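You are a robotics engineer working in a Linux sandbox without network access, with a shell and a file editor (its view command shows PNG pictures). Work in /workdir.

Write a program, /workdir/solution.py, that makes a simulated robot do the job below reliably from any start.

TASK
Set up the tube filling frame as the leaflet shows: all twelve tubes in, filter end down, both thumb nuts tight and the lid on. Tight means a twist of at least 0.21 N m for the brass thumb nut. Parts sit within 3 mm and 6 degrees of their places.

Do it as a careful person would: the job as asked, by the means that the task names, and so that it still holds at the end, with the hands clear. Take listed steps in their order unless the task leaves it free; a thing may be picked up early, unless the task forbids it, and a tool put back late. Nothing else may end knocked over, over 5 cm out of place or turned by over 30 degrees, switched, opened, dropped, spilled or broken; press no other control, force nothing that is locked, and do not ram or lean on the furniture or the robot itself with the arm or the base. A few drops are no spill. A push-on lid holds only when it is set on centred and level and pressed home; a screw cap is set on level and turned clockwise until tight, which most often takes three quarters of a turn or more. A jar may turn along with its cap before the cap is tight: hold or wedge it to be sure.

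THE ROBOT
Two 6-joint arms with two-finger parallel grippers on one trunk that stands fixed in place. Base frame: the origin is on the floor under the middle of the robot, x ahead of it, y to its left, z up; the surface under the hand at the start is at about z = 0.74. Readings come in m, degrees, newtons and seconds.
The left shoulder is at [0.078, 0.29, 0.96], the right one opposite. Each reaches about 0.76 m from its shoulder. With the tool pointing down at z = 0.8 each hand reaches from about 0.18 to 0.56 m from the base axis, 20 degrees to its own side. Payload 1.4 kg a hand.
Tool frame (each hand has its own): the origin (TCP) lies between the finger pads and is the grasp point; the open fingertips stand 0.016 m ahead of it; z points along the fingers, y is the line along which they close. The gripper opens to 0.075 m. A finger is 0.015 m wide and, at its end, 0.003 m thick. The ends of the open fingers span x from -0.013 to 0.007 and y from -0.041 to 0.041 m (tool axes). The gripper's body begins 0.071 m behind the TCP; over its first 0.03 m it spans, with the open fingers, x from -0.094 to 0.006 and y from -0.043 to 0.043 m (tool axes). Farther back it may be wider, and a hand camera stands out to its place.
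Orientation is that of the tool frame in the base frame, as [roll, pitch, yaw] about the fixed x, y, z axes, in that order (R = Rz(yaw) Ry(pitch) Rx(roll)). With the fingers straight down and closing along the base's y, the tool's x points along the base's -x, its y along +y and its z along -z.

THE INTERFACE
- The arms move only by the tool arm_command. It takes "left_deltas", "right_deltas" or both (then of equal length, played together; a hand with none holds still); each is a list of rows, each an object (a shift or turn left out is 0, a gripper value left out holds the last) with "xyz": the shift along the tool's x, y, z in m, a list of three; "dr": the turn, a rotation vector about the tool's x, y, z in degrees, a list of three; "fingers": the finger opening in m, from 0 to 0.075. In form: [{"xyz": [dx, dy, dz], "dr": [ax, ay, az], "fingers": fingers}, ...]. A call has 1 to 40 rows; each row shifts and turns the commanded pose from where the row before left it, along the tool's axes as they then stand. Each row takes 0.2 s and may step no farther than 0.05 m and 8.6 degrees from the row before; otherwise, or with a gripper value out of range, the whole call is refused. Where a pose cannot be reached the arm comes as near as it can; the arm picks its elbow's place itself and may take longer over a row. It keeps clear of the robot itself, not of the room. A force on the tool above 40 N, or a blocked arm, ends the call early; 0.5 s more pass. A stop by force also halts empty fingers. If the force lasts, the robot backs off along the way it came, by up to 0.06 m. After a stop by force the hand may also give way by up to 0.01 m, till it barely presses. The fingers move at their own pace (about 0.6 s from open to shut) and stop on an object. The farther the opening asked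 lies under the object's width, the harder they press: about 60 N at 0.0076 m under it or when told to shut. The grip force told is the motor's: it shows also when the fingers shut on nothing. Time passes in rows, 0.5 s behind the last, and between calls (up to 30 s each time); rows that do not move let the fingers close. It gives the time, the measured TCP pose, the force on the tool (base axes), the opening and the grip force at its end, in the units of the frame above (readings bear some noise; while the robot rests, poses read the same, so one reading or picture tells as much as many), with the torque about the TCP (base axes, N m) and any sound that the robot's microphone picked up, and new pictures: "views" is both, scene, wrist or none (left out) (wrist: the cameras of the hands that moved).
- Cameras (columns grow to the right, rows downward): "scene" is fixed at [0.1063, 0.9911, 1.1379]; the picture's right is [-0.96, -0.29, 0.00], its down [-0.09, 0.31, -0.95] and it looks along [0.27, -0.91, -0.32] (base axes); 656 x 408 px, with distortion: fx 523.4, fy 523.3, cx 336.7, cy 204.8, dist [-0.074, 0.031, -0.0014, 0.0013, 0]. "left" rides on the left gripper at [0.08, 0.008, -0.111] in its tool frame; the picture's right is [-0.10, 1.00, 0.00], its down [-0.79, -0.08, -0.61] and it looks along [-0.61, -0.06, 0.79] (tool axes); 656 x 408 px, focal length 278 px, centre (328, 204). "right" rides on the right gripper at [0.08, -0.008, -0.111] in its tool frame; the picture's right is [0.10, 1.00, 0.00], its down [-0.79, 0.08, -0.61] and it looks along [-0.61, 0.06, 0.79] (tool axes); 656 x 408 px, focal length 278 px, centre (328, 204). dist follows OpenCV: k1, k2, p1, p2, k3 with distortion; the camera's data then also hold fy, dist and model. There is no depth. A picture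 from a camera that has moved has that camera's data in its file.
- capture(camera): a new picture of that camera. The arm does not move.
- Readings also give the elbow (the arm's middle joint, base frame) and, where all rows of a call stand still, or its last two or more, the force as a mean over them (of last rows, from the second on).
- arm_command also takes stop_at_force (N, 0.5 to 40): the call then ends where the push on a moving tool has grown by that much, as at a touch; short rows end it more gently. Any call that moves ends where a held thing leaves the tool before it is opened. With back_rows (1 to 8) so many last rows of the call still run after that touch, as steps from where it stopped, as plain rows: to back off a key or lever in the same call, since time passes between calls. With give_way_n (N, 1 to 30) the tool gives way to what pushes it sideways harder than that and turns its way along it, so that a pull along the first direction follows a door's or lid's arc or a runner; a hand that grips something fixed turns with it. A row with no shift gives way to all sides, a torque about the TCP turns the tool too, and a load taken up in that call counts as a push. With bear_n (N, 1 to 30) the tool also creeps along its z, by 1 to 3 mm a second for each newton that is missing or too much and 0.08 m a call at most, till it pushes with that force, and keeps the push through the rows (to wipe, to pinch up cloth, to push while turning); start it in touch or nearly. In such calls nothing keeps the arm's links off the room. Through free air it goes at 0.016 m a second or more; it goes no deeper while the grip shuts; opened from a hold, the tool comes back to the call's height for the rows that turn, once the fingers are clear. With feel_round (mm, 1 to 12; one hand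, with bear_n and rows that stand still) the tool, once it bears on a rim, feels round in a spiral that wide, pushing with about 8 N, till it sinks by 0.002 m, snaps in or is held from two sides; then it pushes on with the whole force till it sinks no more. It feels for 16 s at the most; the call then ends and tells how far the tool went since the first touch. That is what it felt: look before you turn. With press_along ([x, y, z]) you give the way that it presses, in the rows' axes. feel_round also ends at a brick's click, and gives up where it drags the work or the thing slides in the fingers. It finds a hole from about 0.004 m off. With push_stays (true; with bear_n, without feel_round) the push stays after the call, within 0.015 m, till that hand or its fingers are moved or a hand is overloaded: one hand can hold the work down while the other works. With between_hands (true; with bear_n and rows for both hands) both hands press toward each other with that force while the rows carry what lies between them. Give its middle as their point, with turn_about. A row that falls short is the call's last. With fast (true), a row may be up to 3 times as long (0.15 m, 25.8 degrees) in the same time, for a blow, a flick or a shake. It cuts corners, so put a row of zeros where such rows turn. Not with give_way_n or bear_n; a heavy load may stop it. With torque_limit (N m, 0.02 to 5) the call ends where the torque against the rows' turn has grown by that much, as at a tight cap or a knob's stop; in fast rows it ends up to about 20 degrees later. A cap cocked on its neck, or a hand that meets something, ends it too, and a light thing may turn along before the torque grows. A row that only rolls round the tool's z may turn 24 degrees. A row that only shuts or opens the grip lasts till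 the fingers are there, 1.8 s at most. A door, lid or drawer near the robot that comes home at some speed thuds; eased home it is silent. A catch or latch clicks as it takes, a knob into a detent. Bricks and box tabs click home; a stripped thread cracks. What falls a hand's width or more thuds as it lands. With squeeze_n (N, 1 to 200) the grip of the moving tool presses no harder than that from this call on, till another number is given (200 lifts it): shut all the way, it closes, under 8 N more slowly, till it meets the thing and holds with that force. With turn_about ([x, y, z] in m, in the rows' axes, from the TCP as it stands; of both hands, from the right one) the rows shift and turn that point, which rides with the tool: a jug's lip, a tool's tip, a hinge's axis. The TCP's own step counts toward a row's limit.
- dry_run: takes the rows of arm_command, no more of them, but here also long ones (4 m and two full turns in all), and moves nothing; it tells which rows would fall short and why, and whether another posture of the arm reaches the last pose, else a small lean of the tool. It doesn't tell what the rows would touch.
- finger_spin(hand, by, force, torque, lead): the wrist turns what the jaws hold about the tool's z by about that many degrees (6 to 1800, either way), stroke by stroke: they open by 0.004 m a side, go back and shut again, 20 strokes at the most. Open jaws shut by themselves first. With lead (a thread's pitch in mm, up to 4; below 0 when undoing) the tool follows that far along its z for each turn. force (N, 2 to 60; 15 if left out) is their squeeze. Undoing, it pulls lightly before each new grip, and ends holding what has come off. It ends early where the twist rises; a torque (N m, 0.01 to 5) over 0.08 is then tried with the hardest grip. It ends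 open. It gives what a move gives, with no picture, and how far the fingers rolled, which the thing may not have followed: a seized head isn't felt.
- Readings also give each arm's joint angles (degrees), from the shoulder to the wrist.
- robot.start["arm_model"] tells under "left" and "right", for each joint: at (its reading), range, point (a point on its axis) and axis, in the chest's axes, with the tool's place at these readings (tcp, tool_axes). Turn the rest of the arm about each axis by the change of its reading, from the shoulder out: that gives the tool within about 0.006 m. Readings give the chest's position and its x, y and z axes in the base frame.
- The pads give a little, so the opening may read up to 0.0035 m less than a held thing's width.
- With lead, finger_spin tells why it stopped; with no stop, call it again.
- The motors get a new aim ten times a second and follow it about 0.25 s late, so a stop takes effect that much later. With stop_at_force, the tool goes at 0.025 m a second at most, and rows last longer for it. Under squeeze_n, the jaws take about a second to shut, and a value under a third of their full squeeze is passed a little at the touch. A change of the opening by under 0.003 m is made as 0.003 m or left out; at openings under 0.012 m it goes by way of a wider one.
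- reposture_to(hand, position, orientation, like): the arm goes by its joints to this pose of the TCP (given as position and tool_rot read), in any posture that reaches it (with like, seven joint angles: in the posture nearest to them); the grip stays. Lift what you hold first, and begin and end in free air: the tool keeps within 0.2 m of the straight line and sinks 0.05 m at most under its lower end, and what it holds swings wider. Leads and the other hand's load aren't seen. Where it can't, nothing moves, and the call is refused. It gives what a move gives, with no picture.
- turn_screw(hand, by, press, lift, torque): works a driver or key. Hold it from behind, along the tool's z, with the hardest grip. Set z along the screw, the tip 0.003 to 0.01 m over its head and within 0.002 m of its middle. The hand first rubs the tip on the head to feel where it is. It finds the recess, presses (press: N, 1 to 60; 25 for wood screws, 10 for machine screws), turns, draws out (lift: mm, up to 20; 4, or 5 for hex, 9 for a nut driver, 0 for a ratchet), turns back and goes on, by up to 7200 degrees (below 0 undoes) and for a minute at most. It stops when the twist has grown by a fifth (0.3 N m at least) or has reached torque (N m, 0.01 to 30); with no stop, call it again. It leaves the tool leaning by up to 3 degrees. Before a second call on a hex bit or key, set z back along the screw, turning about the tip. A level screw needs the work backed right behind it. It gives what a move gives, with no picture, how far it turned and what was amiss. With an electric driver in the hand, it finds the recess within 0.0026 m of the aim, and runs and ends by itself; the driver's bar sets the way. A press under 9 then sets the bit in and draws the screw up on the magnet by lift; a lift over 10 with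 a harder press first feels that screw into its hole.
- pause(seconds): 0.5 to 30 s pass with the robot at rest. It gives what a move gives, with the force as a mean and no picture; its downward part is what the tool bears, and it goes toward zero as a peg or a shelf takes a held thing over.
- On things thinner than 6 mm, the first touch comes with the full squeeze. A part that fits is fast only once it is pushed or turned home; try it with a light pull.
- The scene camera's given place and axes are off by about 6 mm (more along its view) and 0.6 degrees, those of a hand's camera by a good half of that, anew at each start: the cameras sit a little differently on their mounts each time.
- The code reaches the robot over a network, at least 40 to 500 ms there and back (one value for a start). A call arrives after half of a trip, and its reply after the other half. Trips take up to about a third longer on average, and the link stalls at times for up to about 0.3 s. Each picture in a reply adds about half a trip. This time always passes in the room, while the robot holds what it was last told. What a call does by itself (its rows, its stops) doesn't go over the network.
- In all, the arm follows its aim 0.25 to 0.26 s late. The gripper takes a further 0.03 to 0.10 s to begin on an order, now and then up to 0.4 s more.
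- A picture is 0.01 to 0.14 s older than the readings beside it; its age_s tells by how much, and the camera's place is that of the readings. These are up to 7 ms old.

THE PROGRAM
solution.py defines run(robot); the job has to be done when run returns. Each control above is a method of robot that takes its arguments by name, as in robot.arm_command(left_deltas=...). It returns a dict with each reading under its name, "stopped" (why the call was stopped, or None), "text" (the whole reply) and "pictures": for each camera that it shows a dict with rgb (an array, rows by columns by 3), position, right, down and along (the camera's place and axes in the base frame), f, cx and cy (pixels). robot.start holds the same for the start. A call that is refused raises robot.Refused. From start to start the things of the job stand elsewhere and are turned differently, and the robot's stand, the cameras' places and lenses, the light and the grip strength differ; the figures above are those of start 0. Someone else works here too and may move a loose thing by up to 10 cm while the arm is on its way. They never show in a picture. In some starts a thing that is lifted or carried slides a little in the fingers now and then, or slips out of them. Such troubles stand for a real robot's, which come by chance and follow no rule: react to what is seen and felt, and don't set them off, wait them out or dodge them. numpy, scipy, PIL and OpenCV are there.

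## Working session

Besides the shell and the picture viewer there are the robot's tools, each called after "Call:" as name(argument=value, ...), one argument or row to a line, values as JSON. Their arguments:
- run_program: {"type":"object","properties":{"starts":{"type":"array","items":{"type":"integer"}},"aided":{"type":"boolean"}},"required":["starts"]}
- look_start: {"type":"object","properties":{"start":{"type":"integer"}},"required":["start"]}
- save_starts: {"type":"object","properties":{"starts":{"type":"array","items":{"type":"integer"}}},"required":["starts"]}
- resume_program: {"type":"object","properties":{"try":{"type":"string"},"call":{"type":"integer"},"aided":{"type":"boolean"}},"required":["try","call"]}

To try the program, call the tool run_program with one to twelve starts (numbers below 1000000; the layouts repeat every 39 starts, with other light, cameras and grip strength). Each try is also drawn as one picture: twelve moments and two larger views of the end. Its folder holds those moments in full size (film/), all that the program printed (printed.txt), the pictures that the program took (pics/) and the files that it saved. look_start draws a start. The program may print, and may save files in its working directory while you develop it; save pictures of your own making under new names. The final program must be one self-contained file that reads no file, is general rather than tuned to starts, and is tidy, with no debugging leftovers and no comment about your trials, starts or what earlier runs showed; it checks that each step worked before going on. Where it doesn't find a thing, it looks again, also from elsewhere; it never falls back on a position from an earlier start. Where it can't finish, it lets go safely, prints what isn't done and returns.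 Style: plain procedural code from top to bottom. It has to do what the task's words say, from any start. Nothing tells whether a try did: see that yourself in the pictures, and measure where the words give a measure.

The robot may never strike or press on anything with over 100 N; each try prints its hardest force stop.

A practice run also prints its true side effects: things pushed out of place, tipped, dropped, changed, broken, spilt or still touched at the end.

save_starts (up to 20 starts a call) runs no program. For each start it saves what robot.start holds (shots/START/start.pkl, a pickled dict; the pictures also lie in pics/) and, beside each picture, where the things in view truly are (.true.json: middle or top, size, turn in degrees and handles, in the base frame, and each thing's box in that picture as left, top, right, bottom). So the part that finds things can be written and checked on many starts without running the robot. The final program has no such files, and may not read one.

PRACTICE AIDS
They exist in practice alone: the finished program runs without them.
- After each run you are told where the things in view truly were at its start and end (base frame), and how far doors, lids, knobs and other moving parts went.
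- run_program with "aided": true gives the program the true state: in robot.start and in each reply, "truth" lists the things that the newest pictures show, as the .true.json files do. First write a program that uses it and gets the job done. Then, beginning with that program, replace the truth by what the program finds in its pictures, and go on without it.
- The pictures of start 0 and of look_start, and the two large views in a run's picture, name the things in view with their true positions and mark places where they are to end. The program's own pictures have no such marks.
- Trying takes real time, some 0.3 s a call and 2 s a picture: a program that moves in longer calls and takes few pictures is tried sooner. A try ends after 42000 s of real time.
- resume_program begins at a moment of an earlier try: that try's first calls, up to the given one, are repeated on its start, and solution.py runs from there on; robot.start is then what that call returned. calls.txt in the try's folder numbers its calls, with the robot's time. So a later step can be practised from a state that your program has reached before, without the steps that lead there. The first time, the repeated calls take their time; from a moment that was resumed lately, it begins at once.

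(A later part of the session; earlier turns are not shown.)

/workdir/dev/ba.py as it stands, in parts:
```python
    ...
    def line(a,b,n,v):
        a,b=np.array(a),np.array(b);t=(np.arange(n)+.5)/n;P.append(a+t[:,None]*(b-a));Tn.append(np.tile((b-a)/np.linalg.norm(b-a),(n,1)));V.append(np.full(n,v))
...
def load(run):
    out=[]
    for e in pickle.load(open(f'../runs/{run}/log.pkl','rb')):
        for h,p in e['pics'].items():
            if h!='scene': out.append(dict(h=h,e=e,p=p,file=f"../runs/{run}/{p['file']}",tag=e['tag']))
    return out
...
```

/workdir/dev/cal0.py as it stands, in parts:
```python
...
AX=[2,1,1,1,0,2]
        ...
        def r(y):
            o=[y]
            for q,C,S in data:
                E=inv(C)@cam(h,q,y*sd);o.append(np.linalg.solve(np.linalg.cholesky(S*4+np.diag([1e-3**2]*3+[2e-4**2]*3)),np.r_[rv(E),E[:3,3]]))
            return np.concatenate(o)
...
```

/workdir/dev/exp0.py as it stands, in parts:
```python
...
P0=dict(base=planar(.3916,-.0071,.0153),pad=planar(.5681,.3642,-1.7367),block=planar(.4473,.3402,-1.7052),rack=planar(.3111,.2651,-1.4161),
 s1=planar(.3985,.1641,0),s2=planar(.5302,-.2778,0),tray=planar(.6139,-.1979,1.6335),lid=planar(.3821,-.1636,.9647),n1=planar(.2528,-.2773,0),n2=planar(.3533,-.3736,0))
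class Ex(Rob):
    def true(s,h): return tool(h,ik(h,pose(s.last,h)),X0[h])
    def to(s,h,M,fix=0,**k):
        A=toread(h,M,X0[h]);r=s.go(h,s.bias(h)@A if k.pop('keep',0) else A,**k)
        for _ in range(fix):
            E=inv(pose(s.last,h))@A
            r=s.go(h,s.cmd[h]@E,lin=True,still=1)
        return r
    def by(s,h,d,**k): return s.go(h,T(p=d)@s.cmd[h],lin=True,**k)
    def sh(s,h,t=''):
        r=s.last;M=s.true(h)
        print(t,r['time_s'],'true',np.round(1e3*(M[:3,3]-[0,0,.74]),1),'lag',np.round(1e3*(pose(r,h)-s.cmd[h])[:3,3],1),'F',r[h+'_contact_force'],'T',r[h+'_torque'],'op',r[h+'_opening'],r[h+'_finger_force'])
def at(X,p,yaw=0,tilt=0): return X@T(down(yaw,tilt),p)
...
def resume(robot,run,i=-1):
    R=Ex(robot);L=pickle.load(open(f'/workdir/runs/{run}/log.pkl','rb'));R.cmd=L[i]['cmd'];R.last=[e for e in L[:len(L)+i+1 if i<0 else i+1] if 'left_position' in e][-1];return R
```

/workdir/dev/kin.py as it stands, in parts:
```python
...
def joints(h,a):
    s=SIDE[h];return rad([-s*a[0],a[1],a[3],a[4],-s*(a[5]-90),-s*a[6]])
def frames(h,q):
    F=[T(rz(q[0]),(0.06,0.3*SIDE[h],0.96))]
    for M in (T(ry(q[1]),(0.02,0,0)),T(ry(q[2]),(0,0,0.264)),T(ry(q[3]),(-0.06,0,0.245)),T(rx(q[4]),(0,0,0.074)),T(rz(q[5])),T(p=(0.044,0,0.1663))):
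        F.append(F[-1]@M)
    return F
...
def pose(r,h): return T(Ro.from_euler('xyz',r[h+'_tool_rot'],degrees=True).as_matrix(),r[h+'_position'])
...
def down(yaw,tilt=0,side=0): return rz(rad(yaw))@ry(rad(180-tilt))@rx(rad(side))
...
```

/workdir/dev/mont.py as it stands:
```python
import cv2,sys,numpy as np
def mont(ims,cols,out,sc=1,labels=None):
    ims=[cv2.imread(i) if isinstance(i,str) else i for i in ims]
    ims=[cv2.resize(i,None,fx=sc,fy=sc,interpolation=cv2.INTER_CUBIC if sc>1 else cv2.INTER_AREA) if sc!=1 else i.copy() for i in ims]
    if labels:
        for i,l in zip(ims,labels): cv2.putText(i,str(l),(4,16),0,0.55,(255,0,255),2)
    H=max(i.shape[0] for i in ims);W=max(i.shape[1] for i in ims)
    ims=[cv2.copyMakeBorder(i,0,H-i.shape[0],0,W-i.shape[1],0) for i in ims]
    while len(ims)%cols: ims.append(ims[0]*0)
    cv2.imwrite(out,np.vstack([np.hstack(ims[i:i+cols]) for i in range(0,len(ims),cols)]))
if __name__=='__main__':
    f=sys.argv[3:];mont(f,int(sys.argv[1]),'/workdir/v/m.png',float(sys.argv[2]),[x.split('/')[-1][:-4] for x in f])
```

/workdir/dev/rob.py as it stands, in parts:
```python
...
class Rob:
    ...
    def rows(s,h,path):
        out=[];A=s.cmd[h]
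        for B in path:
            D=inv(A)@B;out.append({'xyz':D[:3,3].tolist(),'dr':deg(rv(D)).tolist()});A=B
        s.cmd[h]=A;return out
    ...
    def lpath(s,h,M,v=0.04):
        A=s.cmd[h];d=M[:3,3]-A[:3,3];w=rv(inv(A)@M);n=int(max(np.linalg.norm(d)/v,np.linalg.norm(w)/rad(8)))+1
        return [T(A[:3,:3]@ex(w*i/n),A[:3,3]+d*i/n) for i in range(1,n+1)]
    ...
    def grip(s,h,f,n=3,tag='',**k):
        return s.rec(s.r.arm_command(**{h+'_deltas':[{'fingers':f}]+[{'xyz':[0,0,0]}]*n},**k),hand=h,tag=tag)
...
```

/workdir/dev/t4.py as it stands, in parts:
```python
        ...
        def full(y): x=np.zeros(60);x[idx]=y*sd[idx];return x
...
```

```bash
cd /workdir/runs/016_start0 && cat > /workdir/dev/msgs.py <<'E'
import pickle,sys
L=pickle.load(open(sys.argv[1]+'/log.pkl','rb'))
for i,e in enumerate(L):
    t=[l for l in e['text'].split('\n') if not l.startswith(('left_','right_','chest','time_s','taken')) and 'joints allow' not in l and 'picture' not in l]
    if t: print(i,t)
E
python3 ../../dev/msgs.py .; head -5 printed.txt; python3 ../../dev/mont.py 2 1 p001_left.png p002_left.png p006_left.png p003_left.png
```

```text
22 ["left hand out of reach, approached as far as the arm can: row 1 (row 1: the arm can't take that pose from this posture; short by 0.0 m and 4.0 degrees)"]
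down 63.3 true [391.5  -6.9 100.3] lag [-1.1  0.1  0.3] F [4.3, -3.4, -3.6] T [0.03, -0.03, 0.02] op 0.056 60.3
down 65.1 true [392.1  -7.9  65.3] lag [-0.4 -0.8  5.3] F [-0.8, 0.7, -1.4] T [0.03, 0.02, -0.01] op 0.056 60.0
down 66.3 true [391.7  -8.   55.1] lag [-0.9 -1.   5.2] F [-0.8, 0.6, -1.8] T [0.0, 0.0, -0.01] op 0.056 60.7
down 67.3 true [392.   -8.   48.4] lag [-0.5 -0.9  4.4] F [-0.1, 1.8, -1.5] T [0.06, -0.01, -0.03] op 0.056 60.4
open 69.1 true [390.6  -8.5  47.8] lag [-2.  -1.4  3.8] F [-1.7, 2.2, -0.7] T [0.06, 0.0, 0.0] op 0.0718 0.1
```

View /workdir/v/m.png

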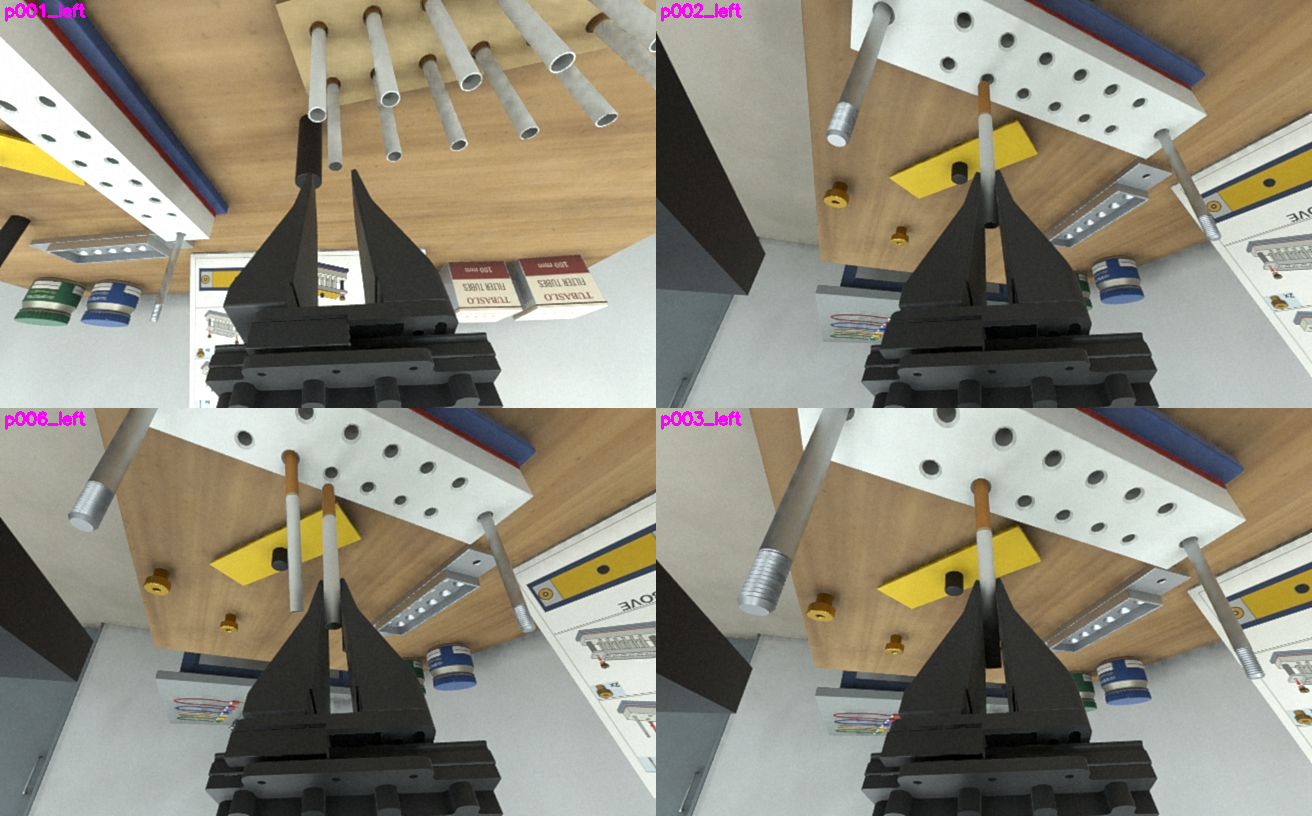

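```bash
cd /workdir/runs/016_start0 && python3 - <<'E'
import cv2,sys,numpy as np
sys.path.insert(0,'/workdir/dev')
from mont import mont
I=[2,3,4,6,7,8,10,11,12,14,15,16]
ims=[cv2.imread(f'p{i:03d}_left.png')[20:130,275:385] for i in I]
mont(ims,6,'/workdir/v/m.png',2.6,I)
E
```

```text
(no output)
```

View /workdir/v/m.png

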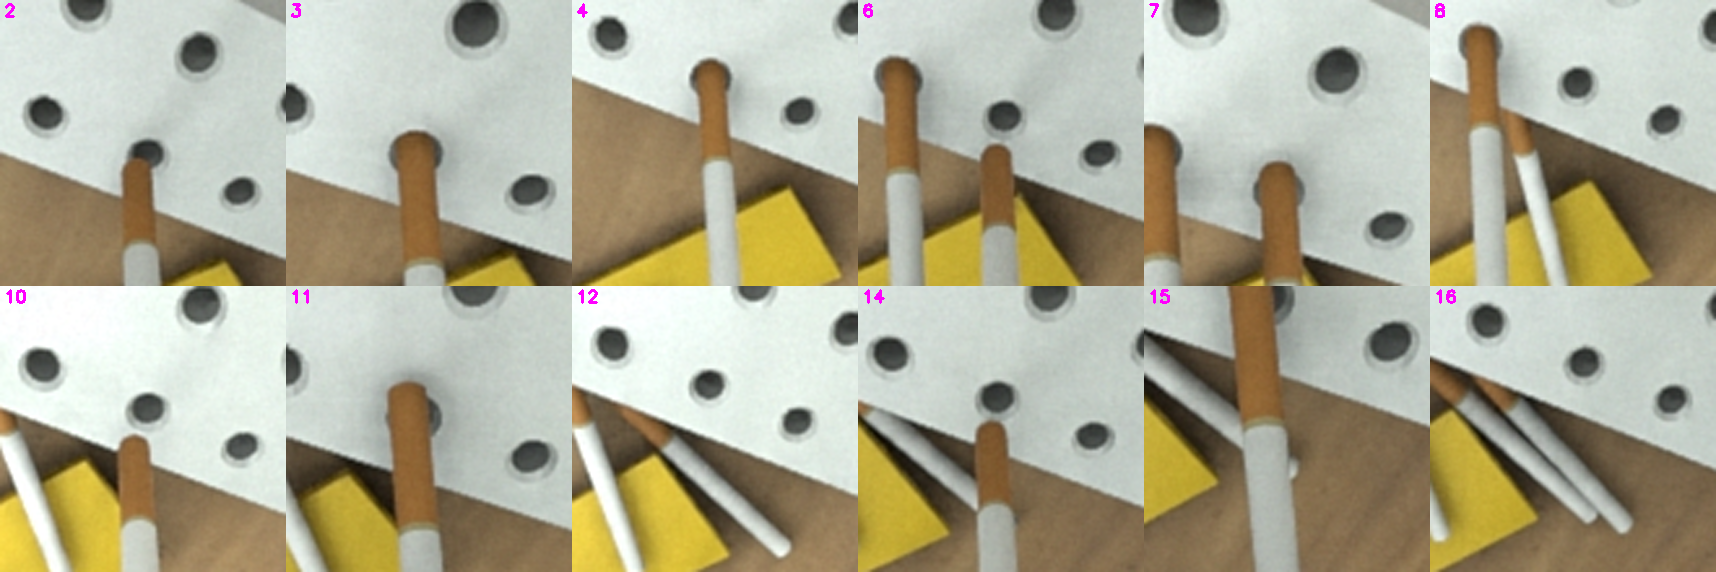

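```bash
cd /workdir
cat > solution.py <<'E'
import sys;sys.path.insert(0,'/workdir/dev')
from exp0 import *
def run(robot):
    R=Ex(robot);r=np.random.default_rng(1)
    for M in ((down(-30,20),(.42,.1,.93)),(down(10,40),(.58,.3,.90)),(down(80,0),(.3,.3,.96))):
        A={'left':T(*M),'right':T(np.diag([1,-1,1])@M[0]@np.diag([1,-1,1]),np.array(M[1])*[1,-1,1]-[0,.1,0])}
        for h in SIDE: R.go(h,A[h],fingers=0)
        q0={h:ik(h,A[h]) for h in SIDE};q={h:q0[h].copy() for h in SIDE}
        for i in range(40):
            k={}
            for h in SIDE:
                q[h]=q0[h]+.8*(q[h]-q0[h])+r.normal(size=6)*rad([.3,.3,.4,1,1,1])*r.choice([.3,1,2])
                k[h+'_deltas']=R.rows(h,[fk(h,q[h])])+[{'xyz':[0,0,0]}]*(i%3)
            R.rec(robot.arm_command(**k),tag='fr')
            if i%10==9: R.rec(robot.pause(seconds=3),tag='pause')
    h='left';K=P0['rack'];p=tp(K,np.array([2.5*.032,.018,.092]));O=down(0,20)
    R.to(h,T(O,p+[0,0,.1]),fingers=.02)
    R.to(h,T(O,p),lin=True,fix=1)
    for sq in(3,4,5,6,7,10,14,20,200):
        R.grip(h,0,squeeze_n=sq);R.sh(h,f'grip{sq}');R.grip(h,.02)
    R.by(h,(0,0,.06),views='wrist')
E
```

```text
(no output)
```

Call:
run_program(
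  starts=[0],
)

```text
start 0: the program ran to its end; ended at 219 s after 160 calls; force stops 0; side effects: none; picture: runs/017_start0/film.png
truly, at the start (base frame, m): filling frame base middle [0.391, -0.006, 0.816], turned -179.0 degrees; red rubber pad middle [0.568, 0.364, 0.744], turned -100.0 degrees; white tube block middle [0.447, 0.34, 0.755], turned -98.0 degrees; cork-tipped tube middle [0.317, 0.347, 0.796], turned -81.0 degrees; cork-tipped tube middle [0.322, 0.315, 0.796], turned -81.0 degrees; cork-tipped tube middle [0.326, 0.284, 0.796], turned -81.0 degrees; cork-tipped tube middle [0.331, 0.252, 0.796], turned -81.0 degrees; cork-tipped tube middle [0.336, 0.221, 0.796], turned -81.0 degrees; cork-tipped tube middle [0.341, 0.189, 0.796], turned -81.0 degrees; cork-tipped tube middle [0.281, 0.342, 0.796], turned -81.0 degrees; cork-tipped tube middle [0.286, 0.31, 0.796], turned -81.0 degrees; cork-tipped tube middle [0.291, 0.278, 0.796], turned -81.0 degrees; cork-tipped tube middle [0.296, 0.247, 0.796], turned -81.0 degrees; cork-tipped tube middle [0.301, 0.215, 0.796], turned -81.0 degrees; cork-tipped tube middle [0.306, 0.183, 0.796], turned -81.0 degrees; black sleeve middle [0.399, 0.164, 0.775], turned 71.0 degrees
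truly, at the end (base frame, m): filling frame base middle [0.391, -0.006, 0.816], turned -179.0 degrees; red rubber pad middle [0.568, 0.364, 0.744], turned -100.0 degrees; white tube block middle [0.447, 0.34, 0.755], turned -98.0 degrees; cork-tipped tube middle [0.317, 0.347, 0.796], turned -81.0 degrees; cork-tipped tube middle [0.322, 0.315, 0.796], turned -81.0 degrees; cork-tipped tube middle [0.326, 0.284, 0.796], turned -81.0 degrees; cork-tipped tube middle [0.331, 0.252, 0.796], turned -81.0 degrees; cork-tipped tube middle [0.336, 0.221, 0.796], turned -81.0 degrees; cork-tipped tube middle [0.342, 0.189, 0.796], turned -80.0 degrees; cork-tipped tube middle [0.281, 0.342, 0.796], turned -81.0 degrees; cork-tipped tube middle [0.286, 0.31, 0.796], turned -81.0 degrees; cork-tipped tube middle [0.291, 0.278, 0.796], turned -81.0 degrees; cork-tipped tube middle [0.296, 0.247, 0.796], turned -81.0 degrees; cork-tipped tube middle [0.301, 0.215, 0.796], turned -81.0 degrees; cork-tipped tube middle [0.306, 0.183, 0.796], turned -81.0 degrees; black sleeve middle [0.399, 0.164, 0.775], turned 71.0 degrees
grip3 186.1 true [341.9 188.1  91. ] lag [-1.  -2.3 -1.5] F [-3.2, 1.6, 0.9] T [-0.05, 0.07, 0.04] op 0.0074 6.6
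grip4 189.9 true [341.8 189.4  90.3] lag [-1.1 -1.  -2.2] F [0.8, -1.2, 0.1] T [0.02, 0.04, 0.07] op 0.0068 53.0
grip5 193.7 true [342.  189.4  90.4] lag [-0.9 -1.  -2.1] F [0.0, -0.2, -0.1] T [-0.01, 0.07, 0.01] op 0.0068 22.9
grip6 197.5 true [341.9 189.   90.6] lag [-1.  -1.4 -1.9] F [1.5, -0.3, -0.7] T [-0.04, 0.06, -0.02] op 0.0068 20.5
grip7 201.3 true [342.  189.   90.6] lag [-0.9 -1.4 -1.9] F [1.2, -1.1, 0.5] T [-0.04, 0.04, 0.03] op 0.0074 8.9
grip10 205.6 true [341.4 188.9  90.5] lag [-1.5 -1.5 -2. ] F [-2.5, 0.5, 0.2] T [-0.06, -0.01, 0.03] op 0.007 14.4
grip14 209.4 true [341.6 189.3  90.7] lag [-1.3 -1.1 -1.8] F [-0.7, -0.7, 0.6] T [-0.03, 0.01, 0.0] op 0.0068 49.4
grip20 213.2 true [341.7 189.6  90.4] lag [-1.2 -0.8 -2.1] F [1.6, -0.9, -0.7] T [-0.02, 0.05, 0.04] op 0.0068 50.8
grip200 216.2 true [341.8 189.3  90.5] lag [-1.1 -1.1 -2. ] F [0.6, 0.2, -0.4] T [-0.01, 0.02, 0.03] op 0.0067 60.5
```

```bash
cd /workdir/dev && python3 msgs.py ../runs/017_start0; python3 -c "import matplotlib" ; cat > t7.py <<'E'
from exp0 import *
L=pickle.load(open('../runs/017_start0/log.pkl','rb'))
im=np.full((6*130,1500,3),255,np.uint8)
for hi,h in enumerate(SIDE):
    D=[(deg(ik(h,e['cmd'][h])),deg(ik(h,pose(e,h))),deg(joints(h,e[h+'_joint angles'])),e['tag']) for e in L if e['tag'] in('fr','pause')]
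    c=np.array([d[0] for d in D]);m=np.array([d[1] for d in D]);j=np.array([d[2] for d in D]);ps=np.array([d[3]=='pause' for d in D])
    print(h,'ik-joint',(m-j).mean(0),(m-j).std(0));print(' pause creep',np.abs(m[1:]-m[:-1])[ps[1:]].mean(0))
    for k in range(6):
        for seg in range(3):
            s=slice(seg*44+1,seg*44+44);x=(c[s,k]-m[seg*44:seg*44+43,k]);y=c[s,k]-m[s,k];sc=[40,40,40,16,16,16][k]
            x0=hi*750+seg*250+125;y0=k*130+65
            cv2.line(im,(x0-115,y0),(x0+115,y0),(200,200,200));cv2.line(im,(x0,y0-60),(x0,y0+60),(200,200,200));cv2.line(im,(x0-30,y0+60),(x0+30,y0-60),(200,255,200))
            for a,b,p in zip(x,y,ps[s]): cv2.circle(im,(int(x0+a*sc*1.5),int(y0-b*sc*3)),2,(0,0,255) if p else (0,0,0),-1)
cv2.imwrite('../v/m.png',im)
E
python3 t7.py
```

```text
left ik-joint [ 0.0037 -0.0002 -0.002   0.0064  0.001   0.0087] [0.0341 0.0421 0.0571 0.0592 0.0436 0.0452]
 pause creep [0.0315 0.0618 0.0577 0.0548 0.0567 0.0984]
right ik-joint [ 0.0002  0.0045 -0.0007 -0.0017 -0.0062 -0.005 ] [0.0383 0.0448 0.0599 0.06   0.0457 0.0466]
 pause creep [0.0218 0.0479 0.0869 0.1052 0.0549 0.0797]Traceback (most recent call last):
  File "<string>", line 1, in <module>
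    import matplotlib
ModuleNotFoundError: No module named 'matplotlib'
```

View /workdir/v/m.png

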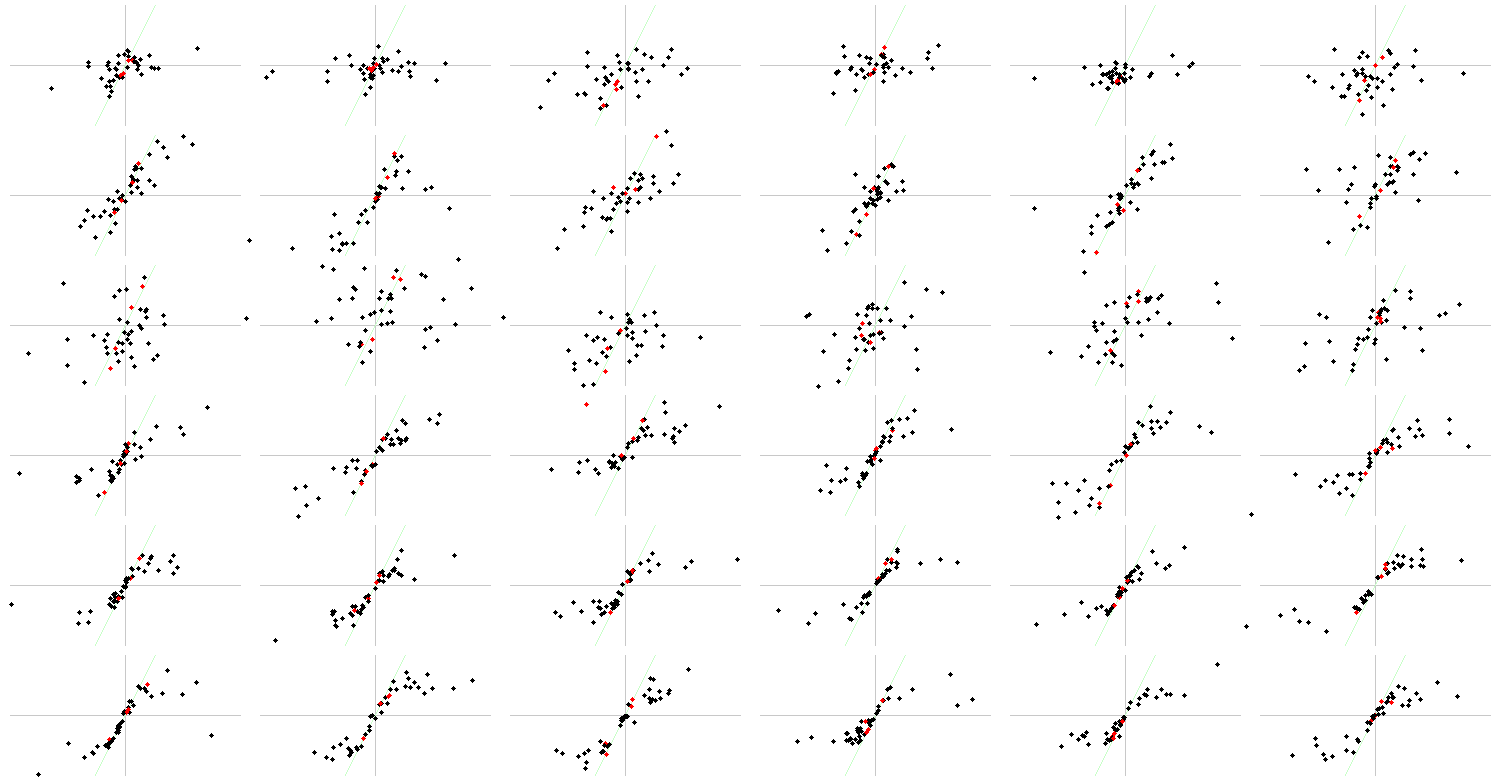

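```bash
cd /workdir/dev && cat > t8.py <<'E'
from exp0 import *
L=pickle.load(open('../runs/017_start0/log.pkl','rb'))
def jac(h,q):
    F=frames(h,q);p=F[-1][:3,3];return np.array([np.r_[np.cross(F[j][:3,AX[j]],p-F[j][:3,3]),F[j][:3,AX[j]]] for j in range(6)]).T
for hi,h in enumerate(SIDE):
    E=[e for e in L if e['tag'] in('fr','pause')]
    c=np.array([ik(h,e['cmd'][h]) for e in E]);m=np.array([ik(h,pose(e,h)) for e in E])
    t=np.array([jac(h,q).T@np.r_[e[h+'_contact_force'],e[h+'_torque']] for q,e in zip(m,E)])
    print(h,'tau std',t.std(0),'corr',[round(np.corrcoef(t[:,k],(c-m)[:,k])[0,1],2) for k in range(6)])
    if hi==0:
      for i in range(1,24): print(E[i]['tag'][0],np.round(deg(c[i]-c[i-1]),2),np.round(deg(m[i]-m[i-1]),2),np.round(deg(c[i]-m[i]),2),np.round(t[i],1)[:3],round(E[i]['time_s']-E[i-1]['time_s'],1))
E
python3 t8.py
```

```text
left tau std [0.2402 0.564  1.1057 0.771  0.1109 0.0744] corr [np.float64(-0.13), np.float64(-0.26), np.float64(0.04), np.float64(-0.22), np.float64(-0.18), np.float64(-0.45)]
f [-0.06 -0.16  0.23  0.12 -0.35 -0.81] [ 0.   -0.08  0.13 -0.05  0.    0.  ] [-0.26 -0.17  0.13 -0.45  0.05 -0.34] [-0.2 -0.3 -0.8] 1.0
f [-0.05 -0.11  0.03  0.27  2.13 -0.98] [-0.13 -0.24  0.51 -0.07  1.82 -0.5 ] [-0.18 -0.04 -0.35 -0.11  0.36 -0.81] [ 0.3 -0.5 -1.7] 1.2
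f [ 0.08 -0.7  -0.61 -0.14 -2.3   0.13] [ 0.   -0.47 -0.83  0.1  -1.13 -0.09] [-0.1  -0.27 -0.12 -0.35 -0.8  -0.59] [0.2 1.1 0.8] 0.8
f [ 0.06  0.13  0.17 -0.29  0.32  0.3 ] [ 0.07 -0.01  0.02 -0.31 -0.28  0.06] [-0.11 -0.12  0.02 -0.34 -0.21 -0.35] [ 0.2 -0.6 -1.6] 1.0
f [-0.15  0.22  0.33 -1.56  0.24  1.47] [-0.12  0.09  0.29 -1.37  0.09  0.72] [-0.14  0.02  0.06 -0.53 -0.06  0.39] [-0.  -0.2 -0.6] 1.2
f [ 0.01  0.07  0.05  0.46 -0.55 -0.41] [-0.1   0.01  0.17 -0.09 -0.34 -0.09] [-0.04  0.08 -0.06  0.02 -0.27  0.07] [ 0.5 -0.1 -0.1] 0.8
f [ 0.17  0.04 -0.26  2.42 -4.45 -0.25] [ 0.09 -0.04 -0.13  2.02 -4.33 -0.  ] [ 0.04  0.16 -0.18  0.42 -0.4  -0.17] [0.1 0.5 1.3] 1.0
f [ 0.09  0.12 -0.1  -0.63  1.46  0.05] [ 0.11  0.06 -0.05  0.1   0.5   0.01] [ 0.03  0.22 -0.24 -0.31  0.56 -0.13] [0.1 0.6 1.5] 1.2
f [ 0.01 -0.03  0.1   0.41  0.19 -0.67] [-0.08 -0.03  0.1  -0.06  0.14 -0.17] [ 0.12  0.22 -0.23  0.16  0.61 -0.63] [ 0.1 -0.5 -0.6] 0.7
p [0. 0. 0. 0. 0. 0.] [ 0.08 -0.05  0.13 -0.07  0.06 -0.11] [ 0.04  0.26 -0.36  0.23  0.55 -0.51] [-0.4 -0.3 -0.6] 3.6
f [-0.14  0.23 -0.16  0.15  0.43 -0.64] [-0.12  0.41 -0.43  0.15  0.53 -0.49] [ 0.01  0.08 -0.09  0.23  0.46 -0.66] [-0.3  0.4  1. ] 1.0
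f [-0.01  0.07 -0.02 -0.23  0.65  0.42] [-0.09  0.03  0.03 -0.07  0.5   0.01] [ 0.09  0.12 -0.14  0.07  0.6  -0.26] [ 0.4 -0.7 -0.9] 1.2
f [-0.36  0.06 -0.82 -0.12  1.29  0.01] [-0.29 -0.06 -0.62 -0.02  1.4   0.01] [ 0.02  0.24 -0.34 -0.03  0.49 -0.25] [0.2 0.9 1.9] 1.0
f [ 0.03 -0.02  0.24 -0.12  0.31 -1.42] [ 0.07  0.1  -0.14  0.04  0.51 -0.78] [-0.02  0.12  0.04 -0.2   0.29 -0.89] [-0.  -0.7 -0.7] 1.0
f [-0.22  0.86  0.5  -1.21 -0.71  0.62] [-0.06  0.5   0.8  -1.1  -0.08  0.04] [-0.18  0.48 -0.25 -0.31 -0.34 -0.31] [-0.  0.  1.] 1.2
f [-0.04 -0.07  0.07  0.34 -0.11  0.96] [-0.    0.29 -0.42  0.03  0.03  0.09] [-0.22  0.12  0.24  0.01 -0.47  0.55] [0.3 0.8 1.7] 0.8
f [-0.18 -0.25  0.24 -0.54 -0.   -0.35] [-0.28 -0.16  0.76 -0.4  -0.13 -0.08] [-0.11  0.03 -0.28 -0.13 -0.35  0.29] [ 0.4 -0.5 -1.5] 1.0
f [ 0.37 -0.2  -0.07 -0.45 -0.29 -0.98] [ 0.21 -0.05 -0.22 -0.02 -0.23 -0.08] [ 0.05 -0.12 -0.13 -0.56 -0.41 -0.61] [0.3 0.5 0.5] 1.2
f [ 0.11 -0.04 -0.17  0.54  0.08  0.14] [ 0.13  0.07 -0.22  0.15  0.01  0.03] [ 0.03 -0.24 -0.08 -0.17 -0.33 -0.49] [ 0.   0.4 -0.6] 0.8
f [ 0.24 -0.16  0.17 -0.14  0.22  0.7 ] [ 0.35 -0.23  0.24 -0.12  0.15  0.14] [-0.08 -0.18 -0.16 -0.19 -0.27  0.06] [-0.1 -0.5 -1.7] 1.0
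p [0. 0. 0. 0. 0. 0.] [ 0.01 -0.03  0.04 -0.01  0.    0.01] [-0.09 -0.15 -0.2  -0.18 -0.27  0.06] [ 0.  -0.4 -1.3] 3.6
f [-0.51  0.35 -1.41 -1.84  0.31 -2.41] [-0.62  0.14 -1.37 -1.57 -0.09 -1.75] [ 0.02  0.06 -0.24 -0.44  0.14 -0.6 ] [-0.   1.   1.4] 1.2
f [ 0.39 -0.16  0.2   0.85  0.16  0.26] [ 0.33 -0.07  0.12 -0.06  0.11  0.02] [ 0.08 -0.03 -0.16  0.47  0.19 -0.36] [-0.6  0.4  0.8] 0.8
right tau std [0.2227 0.5274 1.0514 0.7121 0.1022 0.0664] corr [np.float64(0.06), np.float64(-0.2), np.float64(-0.1), np.float64(-0.15), np.float64(-0.45), np.float64(-0.46)]
```

```bash
cd /workdir && cat > solution.py <<'E'
import sys;sys.path.insert(0,'/workdir/dev')
from exp0 import *
def run(robot):
    R=Ex(robot);h='left';A=T(down(-30,20),(.42,.1,.92));TIP=inv(A)@T(p=A[:3,3]-[0,0,.088])
    def s(): return np.round(1e3*((pose(R.last,h)@TIP)[:3,3]-(A@TIP)[:3,3]),1).tolist()
    def seq(name,moves,**k):
        o=[]
        for d in moves:
            if isinstance(d,list):
                rows=[]
                for x in d: rows+=R.rows(h,R.lpath(h,T(p=x)@R.cmd[h],k.get('v',.004)))
                R.rec(robot.arm_command(left_deltas=rows+[{'xyz':[0,0,0]}]*k.get('still',1)),tag=name)
            else: R.by(h,d,tag=name,**k)
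            o.append(s())
        print(name,*o)
    R.go(h,A,fingers=.02);print(s())
    seq('still',[(0,0,0)]*4,still=0);seq('still5',[(0,0,0)]*4,still=5)
    seq('x.5',[(.0005,0,0)]*6+[(-.0005,0,0)]*6)
    seq('y.5',[(0,.0005,0)]*6+[(0,-.0005,0)]*6)
    seq('updown',[[(0,0,.012),(0,0,-.012)]]*6)
    seq('z1',[(0,0,-.001)]*8)
    R.by(h,(0,0,.008))
    seq('updownslow',[[(0,0,.008),(0,0,-.008)]]*6,v=.001)
    seq('updown5',[[(0,0,.012),(0,0,-.012)]]*6,still=5)
    K=P0['rack'];p=tp(K,np.array([2.5*.032,.018,.092]));O=down(0,20)
    R.to(h,T(O,p+[0,0,.1]),fingers=.02)
    R.to(h,T(O,p),lin=True,fix=1)
    for w in(.0075,.007,.007,.007,.0065,.006,.006):
        R.grip(h,w,n=2);a=R.last[h+'_opening'],R.last[h+'_finger_force'];R.rec(robot.pause(seconds=1));print(w,a,R.last[h+'_opening'],R.last[h+'_finger_force'],end='; ');R.grip(h,.018);print(R.last[h+'_opening'])
    R.by(h,(0,0,.06),views='wrist')
E
```

```text
(no output)
```

Call:
run_program(
  starts=[0],
)

```text
start 0: the program ran to its end; ended at 144 s after 85 calls; force stops 0; side effects: none; picture: runs/018_start0/film.png
truly, at the start (base frame, m): filling frame base middle [0.391, -0.006, 0.816], turned -179.0 degrees; red rubber pad middle [0.568, 0.364, 0.744], turned -100.0 degrees; white tube block middle [0.447, 0.34, 0.755], turned -98.0 degrees; cork-tipped tube middle [0.317, 0.347, 0.796], turned -81.0 degrees; cork-tipped tube middle [0.322, 0.315, 0.796], turned -81.0 degrees; cork-tipped tube middle [0.326, 0.284, 0.796], turned -81.0 degrees; cork-tipped tube middle [0.331, 0.252, 0.796], turned -81.0 degrees; cork-tipped tube middle [0.336, 0.221, 0.796], turned -81.0 degrees; cork-tipped tube middle [0.341, 0.189, 0.796], turned -81.0 degrees; cork-tipped tube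 middle [0.281, 0.342, 0.796], turned -81.0 degrees; cork-tipped tube middle [0.286, 0.31, 0.796], turned -81.0 degrees; cork-tipped tube middle [0.291, 0.278, 0.796], turned -81.0 degrees; cork-tipped tube middle [0.296, 0.247, 0.796], turned -81.0 degrees; cork-tipped tube middle [0.301, 0.215, 0.796], turned -81.0 degrees; cork-tipped tube middle [0.306, 0.183, 0.796], turned -81.0 degrees; black sleeve middle [0.399, 0.164, 0.775], turned 71.0 degrees
truly, at the end (base frame, m): filling frame base middle [0.391, -0.006, 0.816], turned -179.0 degrees; red rubber pad middle [0.568, 0.364, 0.744], turned -100.0 degrees; white tube block middle [0.447, 0.34, 0.755], turned -98.0 degrees; cork-tipped tube middle [0.317, 0.347, 0.796], turned -81.0 degrees; cork-tipped tube middle [0.322, 0.315, 0.796], turned -81.0 degrees; cork-tipped tube middle [0.326, 0.284, 0.796], turned -81.0 degrees; cork-tipped tube middle [0.331, 0.252, 0.796], turned -81.0 degrees; cork-tipped tube middle [0.336, 0.221, 0.796], turned -81.0 degrees; cork-tipped tube middle [0.342, 0.188, 0.796], turned -80.0 degrees; cork-tipped tube middle [0.281, 0.342, 0.796], turned -81.0 degrees; cork-tipped tube middle [0.286, 0.31, 0.796], turned -81.0 degrees; cork-tipped tube middle [0.291, 0.278, 0.796], turned -81.0 degrees; cork-tipped tube middle [0.296, 0.247, 0.796], turned -81.0 degrees; cork-tipped tube middle [0.301, 0.215, 0.796], turned -81.0 degrees; cork-tipped tube middle [0.306, 0.183, 0.796], turned -81.0 degrees; black sleeve middle [0.399, 0.164, 0.775], turned 71.0 degrees
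[-2.1, 2.9, 0.1]
still [-1.1, 2.6, 0.1] [-1.1, 2.6, 0.1] [-1.1, 2.6, 0.1] [-1.1, 2.5, 0.1]
still5 [-1.1, 2.5, 0.0] [-1.0, 2.5, 0.0] [-1.0, 2.4, 0.0] [-1.0, 2.4, -0.1]
x.5 [-1.0, 2.4, -0.1] [-0.9, 2.1, 0.0] [0.7, 1.9, 0.7] [0.9, 2.1, 0.6] [1.0, 2.1, 0.6] [2.7, 0.7, 1.5] [2.5, 0.5, 1.6] [2.3, 0.4, 1.5] [1.8, 0.2, 1.2] [0.7, 0.8, 0.6] [-0.1, 1.0, -0.2] [-1.4, 0.8, -0.8]
y.5 [-1.9, 2.1, -1.7] [-2.0, 2.1, -1.8] [-2.0, 2.1, -1.8] [-1.9, 2.3, -1.6] [-1.4, 3.2, -0.9] [-1.4, 3.2, -0.9] [-1.4, 3.2, -0.9] [-1.5, 3.3, -0.9] [-1.5, 3.3, -0.9] [-1.8, 2.0, -1.1] [-1.7, 2.1, -1.0] [-1.8, 1.8, -1.2]
updown [-1.9, 0.7, 1.2] [-2.1, 1.1, 1.4] [-1.8, 0.5, 0.7] [-2.7, 1.8, 0.5] [-2.2, 1.5, 1.4] [-1.1, 0.9, 2.0]
z1 [-2.4, 1.8, -0.4] [-1.8, 1.8, -1.4] [-1.3, 1.2, -1.9] [-0.9, 1.3, -2.2] [-0.6, 1.4, -3.3] [-1.4, 0.9, -4.9] [-1.4, 0.9, -5.0] [-0.9, 1.0, -6.0]
updownslow [-1.5, 1.0, 1.1] [-2.2, 1.3, 0.8] [-1.2, 1.5, 0.8] [-2.1, 1.0, 0.8] [-1.4, 0.9, 1.1] [-2.1, 1.3, 0.4]
updown5 [-1.1, 1.0, 1.2] [-0.6, 1.1, 1.7] [-1.7, 1.0, 0.9] [-2.2, 1.2, 1.3] [-1.3, 1.1, 1.7] [-0.5, 0.5, 1.9]
0.0075 (0.0076, 2.7) 0.0076 3.0; 0.0176
0.007 (0.0076, 2.9) 0.0076 2.9; 0.0176
stopped stopped in row 2 (left hand): the held thing left the tool; the commanded pose is now the measured one
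0.007 (0.0076, 3.1) 0.0076 3.0; 0.0176
stopped stopped in row 3 (left hand): the held thing left the tool; the commanded pose is now the measured one
0.007 (0.0115, 0.0) 0.0076 3.2; 0.0176
stopped stopped in row 3 (left hand): the held thing left the tool; the commanded pose is now the measured one
0.0065 (0.0115, 0.1) 0.0067 45.9; 0.0176
0.006 (0.0072, 12.5) 0.0072 11.7; 0.0182
0.006 (0.0065, 47.3) 0.0067 48.7; 0.0176
```

```bash
cd /workdir
python3 - <<'E'
import cv2,sys,glob
sys.path.insert(0,'/workdir/dev')
from mont import mont
ims=[cv2.imread(f)[0:200,230:450] for f in (glob.glob('runs/017_start0/p0*png')[0],glob.glob('runs/018_start0/p0*png')[0])]
mont(ims,2,'/workdir/v/m.png',3)
E
python3 - <<'E'
import pickle
L=pickle.load(open('/workdir/runs/017_start0/log.pkl','rb'))
print([(e['time_s'],e['left_opening'],e['left_finger_force']) for e in L[-20:]])
E
```

```text
[(183.4, 0.02, 0.0), (186.1, 0.0074, 6.6), (187.7, 0.0203, 0.0), (189.9, 0.0068, 53.0), (191.5, 0.0198, 0.0), (193.7, 0.0068, 22.9), (195.3, 0.02, 0.0), (197.5, 0.0068, 20.5), (199.1, 0.02, 0.0), (201.3, 0.0074, 8.9), (202.9, 0.0203, 0.0), (205.6, 0.007, 14.4), (207.2, 0.0202, 0.1), (209.4, 0.0068, 49.4), (211.0, 0.0198, 0.0), (213.2, 0.0068, 50.8), (214.6, 0.0198, 0.0), (216.2, 0.0067, 60.5), (217.8, 0.0198, 0.0), (219.0, 0.0198, 0.2)]
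```

View /workdir/v/m.png

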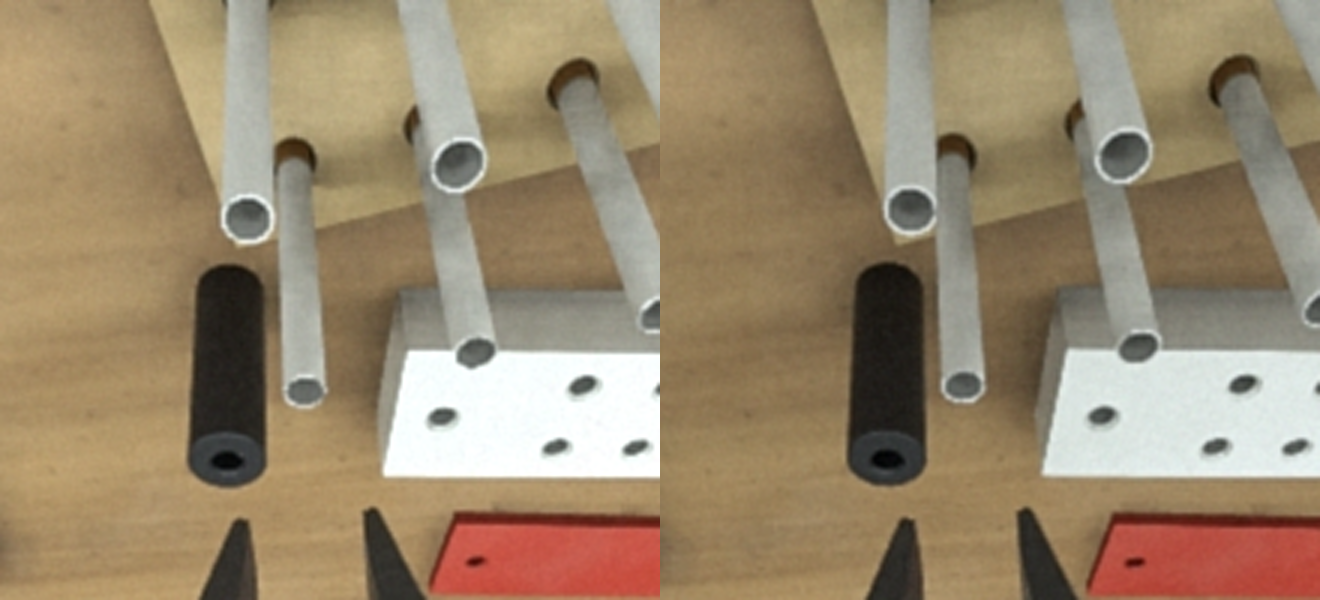

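```bash
cd /workdir && sed -n 52,57p runs/016_start0/calls.txt; python3 - <<'E'
import pickle
L=pickle.load(open('/workdir/runs/016_start0/log.pkl','rb'))
print([(i,e['time_s']) for i,e in enumerate(L[:10])])
E
cat >> dev/exp0.py <<'E'
def fine(R,h,M,off=np.eye(4),tol=.0005,n=8,**k):
    # bring point `off` of the tool to where M has it, by readings
    for i in range(n):
        d=(M@off)[:3,3]-(R.true(h)@off)[:3,3];w=rv(M@inv(R.true(h)))
        if np.linalg.norm(d[:2])<tol and abs(d[2])<.002 and np.linalg.norm(w)<rad(1.2): break
        p=(R.cmd[h]@off)[:3,3];W=ex(w*.8) if np.linalg.norm(w)>rad(.8) else np.eye(3)
        R.go(h,T(p=p+d*.8)@T(W)@T(p=-p)@R.cmd[h],lin=True)
    print('fine',i,np.round(d*1e3,1),np.round(deg(w),1))
E
cat > solution.py <<'E'
import sys;sys.path.insert(0,'/workdir/dev')
from exp0 import *
def run(robot):
    R=resume(robot,'016_start0',7);B=P0['base']
    for h in SIDE: R.cmd[h]=pose(R.last,h)
    R.go('right',T(down(0),(.33,-.3,.98)))
    for h,s,x,y0,y1,t in(('left','s1',-.112,-20,-55,20),('right','s2',.112,0,35,32)):
        S=P0[s]@T(rz(rad(y0)));G=T(down(0,t),(0,0,.055))
        R.to(h,T(p=(0,0,.12))@S@G,fingers=.045);R.to(h,S@G,lin=True,fix=1);R.grip(h,0,squeeze_n=25);R.sh(h,'grip')
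        G=inv(S)@R.true(h);R.by(h,(0,0,.17))
        D=T(rz(rad(y1)),tp(B,np.array([x,0,.156])))
        R.to(h,T(p=(0,0,.02))@D@G);R.to(h,D@G,lin=True);fine(R,h,D@G,inv(G));R.by(h,(0,0,0),views='wrist')
        R.by(h,(0,0,-.012),v=.002);R.sh(h,'in');R.by(h,(0,0,-.015),v=.004,views='wrist');R.sh(h,'in')
        R.by(h,(0,0,-.072),v=.008);R.sh(h,'in');R.grip(h,.04);R.by(h,(0,0,.09),views='wrist')
        R.go(h,T(down(0),(.35,.3*SIDE[h],.98)))
    h='right';Y=P0['tray'];A=at(Y,(-.0865,0,.027),-90,35)
    R.to(h,T(p=(-.02,0,.1))@A,fingers=.025);R.to(h,T(p=(0,0,.025))@A,lin=True,fix=1,views='wrist');R.to(h,A,lin=True,fix=1);R.grip(h,0,squeeze_n=200,views='wrist');R.sh(h,'wall')
    R.by(h,(-.1,0,0.001),v=.006,views='wrist');R.sh(h,'drag');R.grip(h,.025);R.by(h,(0,0,.1),views='wrist')
E
```

```text
52 67.3 s arm_command
53 67.4 s capture
54 69.1 s arm_command
55 71.3 s arm_command
56 73.5 s arm_command
57 74.7 s arm_commandTraceback (most recent call last):
  File "<stdin>", line 3, in <module>
KeyError: 'time_s'
```

Call:
resume_program(
  try="016_start0",
  call=55,
)

```text
start 0: the program ran to its end; ended at 147 s after 42 calls; force stops 0; side effects: none; picture: runs/019_start0/film.png
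truly, at the start (base frame, m): filling frame base middle [0.391, -0.006, 0.816], turned -179.0 degrees; red rubber pad middle [0.568, 0.364, 0.744], turned -100.0 degrees; white tube block middle [0.447, 0.34, 0.755], turned -98.0 degrees; cork-tipped tube middle [0.317, 0.347, 0.796], turned -81.0 degrees; cork-tipped tube middle [0.322, 0.315, 0.796], turned -81.0 degrees; cork-tipped tube middle [0.326, 0.284, 0.796], turned -81.0 degrees; cork-tipped tube middle [0.331, 0.252, 0.796], turned -81.0 degrees; cork-tipped tube middle [0.336, 0.221, 0.796], turned -81.0 degrees; cork-tipped tube middle [0.341, 0.189, 0.796], turned -81.0 degrees; cork-tipped tube middle [0.281, 0.342, 0.796], turned -81.0 degrees; cork-tipped tube middle [0.286, 0.31, 0.796], turned -81.0 degrees; cork-tipped tube middle [0.291, 0.278, 0.796], turned -81.0 degrees; cork-tipped tube middle [0.296, 0.247, 0.796], turned -81.0 degrees; cork-tipped tube middle [0.301, 0.215, 0.796], turned -81.0 degrees; cork-tipped tube middle [0.306, 0.183, 0.796], turned -81.0 degrees; black sleeve middle [0.399, 0.164, 0.775], turned 71.0 degrees
truly, at the end (base frame, m): filling frame base middle [0.391, -0.006, 0.816], turned -179.0 degrees; red rubber pad middle [0.391, -0.006, 0.76], turned -179.0 degrees; white tube block middle [0.391, -0.006, 0.779], turned -179.0 degrees; cork-tipped tube middle [0.317, 0.347, 0.796], turned -81.0 degrees; cork-tipped tube middle [0.322, 0.315, 0.796], turned -81.0 degrees; cork-tipped tube middle [0.326, 0.284, 0.796], turned -81.0 degrees; cork-tipped tube middle [0.331, 0.252, 0.796], turned -81.0 degrees; cork-tipped tube middle [0.336, 0.221, 0.796], turned -81.0 degrees; cork-tipped tube middle [0.341, 0.189, 0.796], turned -81.0 degrees; cork-tipped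 tube middle [0.281, 0.342, 0.796], turned -81.0 degrees; cork-tipped tube middle [0.286, 0.31, 0.796], turned -81.0 degrees; cork-tipped tube middle [0.291, 0.278, 0.796], turned -81.0 degrees; cork-tipped tube middle [0.296, 0.247, 0.796], turned -81.0 degrees; cork-tipped tube middle [0.301, 0.215, 0.796], turned -81.0 degrees; cork-tipped tube middle [0.306, 0.183, 0.796], turned -81.0 degrees; black sleeve middle [0.254, -0.131, 0.751], turned -82.0 degrees
grip 81.7 true [399.3 164.2  53.8] lag [-5.3  0.5 -1.3] F [0.6, -0.7, 2.0] T [0.02, 0.12, 0.03] op 0.0211 20.5
fine 2 [0.2 0.4 1.5] [ 0.1 -0.4 -0.1]
in 91.7 true [284.8 -16.5 202.2] lag [ 1.  -3.3  5.9] F [1.2, -1.2, 8.8] T [0.19, 0.13, -0.01] op 0.0211 20.5
in 93.3 true [290.2 -24.9 192.4] lag [  6.4 -12.   11.7] F [1.5, -2.8, 11.3] T [0.15, 0.12, 0.06] op 0.0211 20.8
in 96.5 true [305.3 -44.9 125.4] lag [ 21. -33.  18.] F [3.7, -5.7, 1.8] T [0.08, 0.09, 0.04] op 0.0205 22.2
grip 109.7 true [ 531.8 -278.2   54.9] lag [-0.4  2.8  0.9] F [-0.2, 0.6, 2.1] T [0.0, 0.08, 0.02] op 0.0212 21.0
fine 2 [ 0.1 -0.1 -1.2] [-0.3  0.  -0.2]
in 120.2 true [505.9  -4.8 200.1] lag [-3.7 -3.3  3.7] F [1.5, 0.8, 1.1] T [-0.04, 0.03, -0.06] op 0.0212 21.0
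in 121.8 true [505.3  -4.5 184.9] lag [-4.3 -2.8  3.5] F [1.3, 1.4, 1.6] T [-0.05, 0.05, -0.04] op 0.0212 20.7
in 124.4 true [504.5  -4.6 115.1] lag [-5.1 -2.1  5.6] F [0.4, 0.1, 2.9] T [-0.06, 0.06, -0.03] op 0.0212 20.7
wall 139.1 true [ 619.2 -283.8   26.9] lag [-4.1  1.4  0.1] F [-0.8, -1.0, 2.3] T [-0.11, 0.22, -0.07] op 0.0027 60.4
drag 143.4 true [ 522.3 -286.4   27.5] lag [-1.4 -0.9 -1.1] F [4.6, 0.1, -2.9] T [-0.02, 0.12, -0.1] op 0.0027 59.8
```

```bash
cd /workdir/runs/019_start0 && python3 ../../dev/msgs.py .; python3 ../../dev/mont.py 3 0.8 p000_left.png p001_left.png p003_right.png p005_right.png p007_right.png p009_right.png
```

```text
(no output)
```

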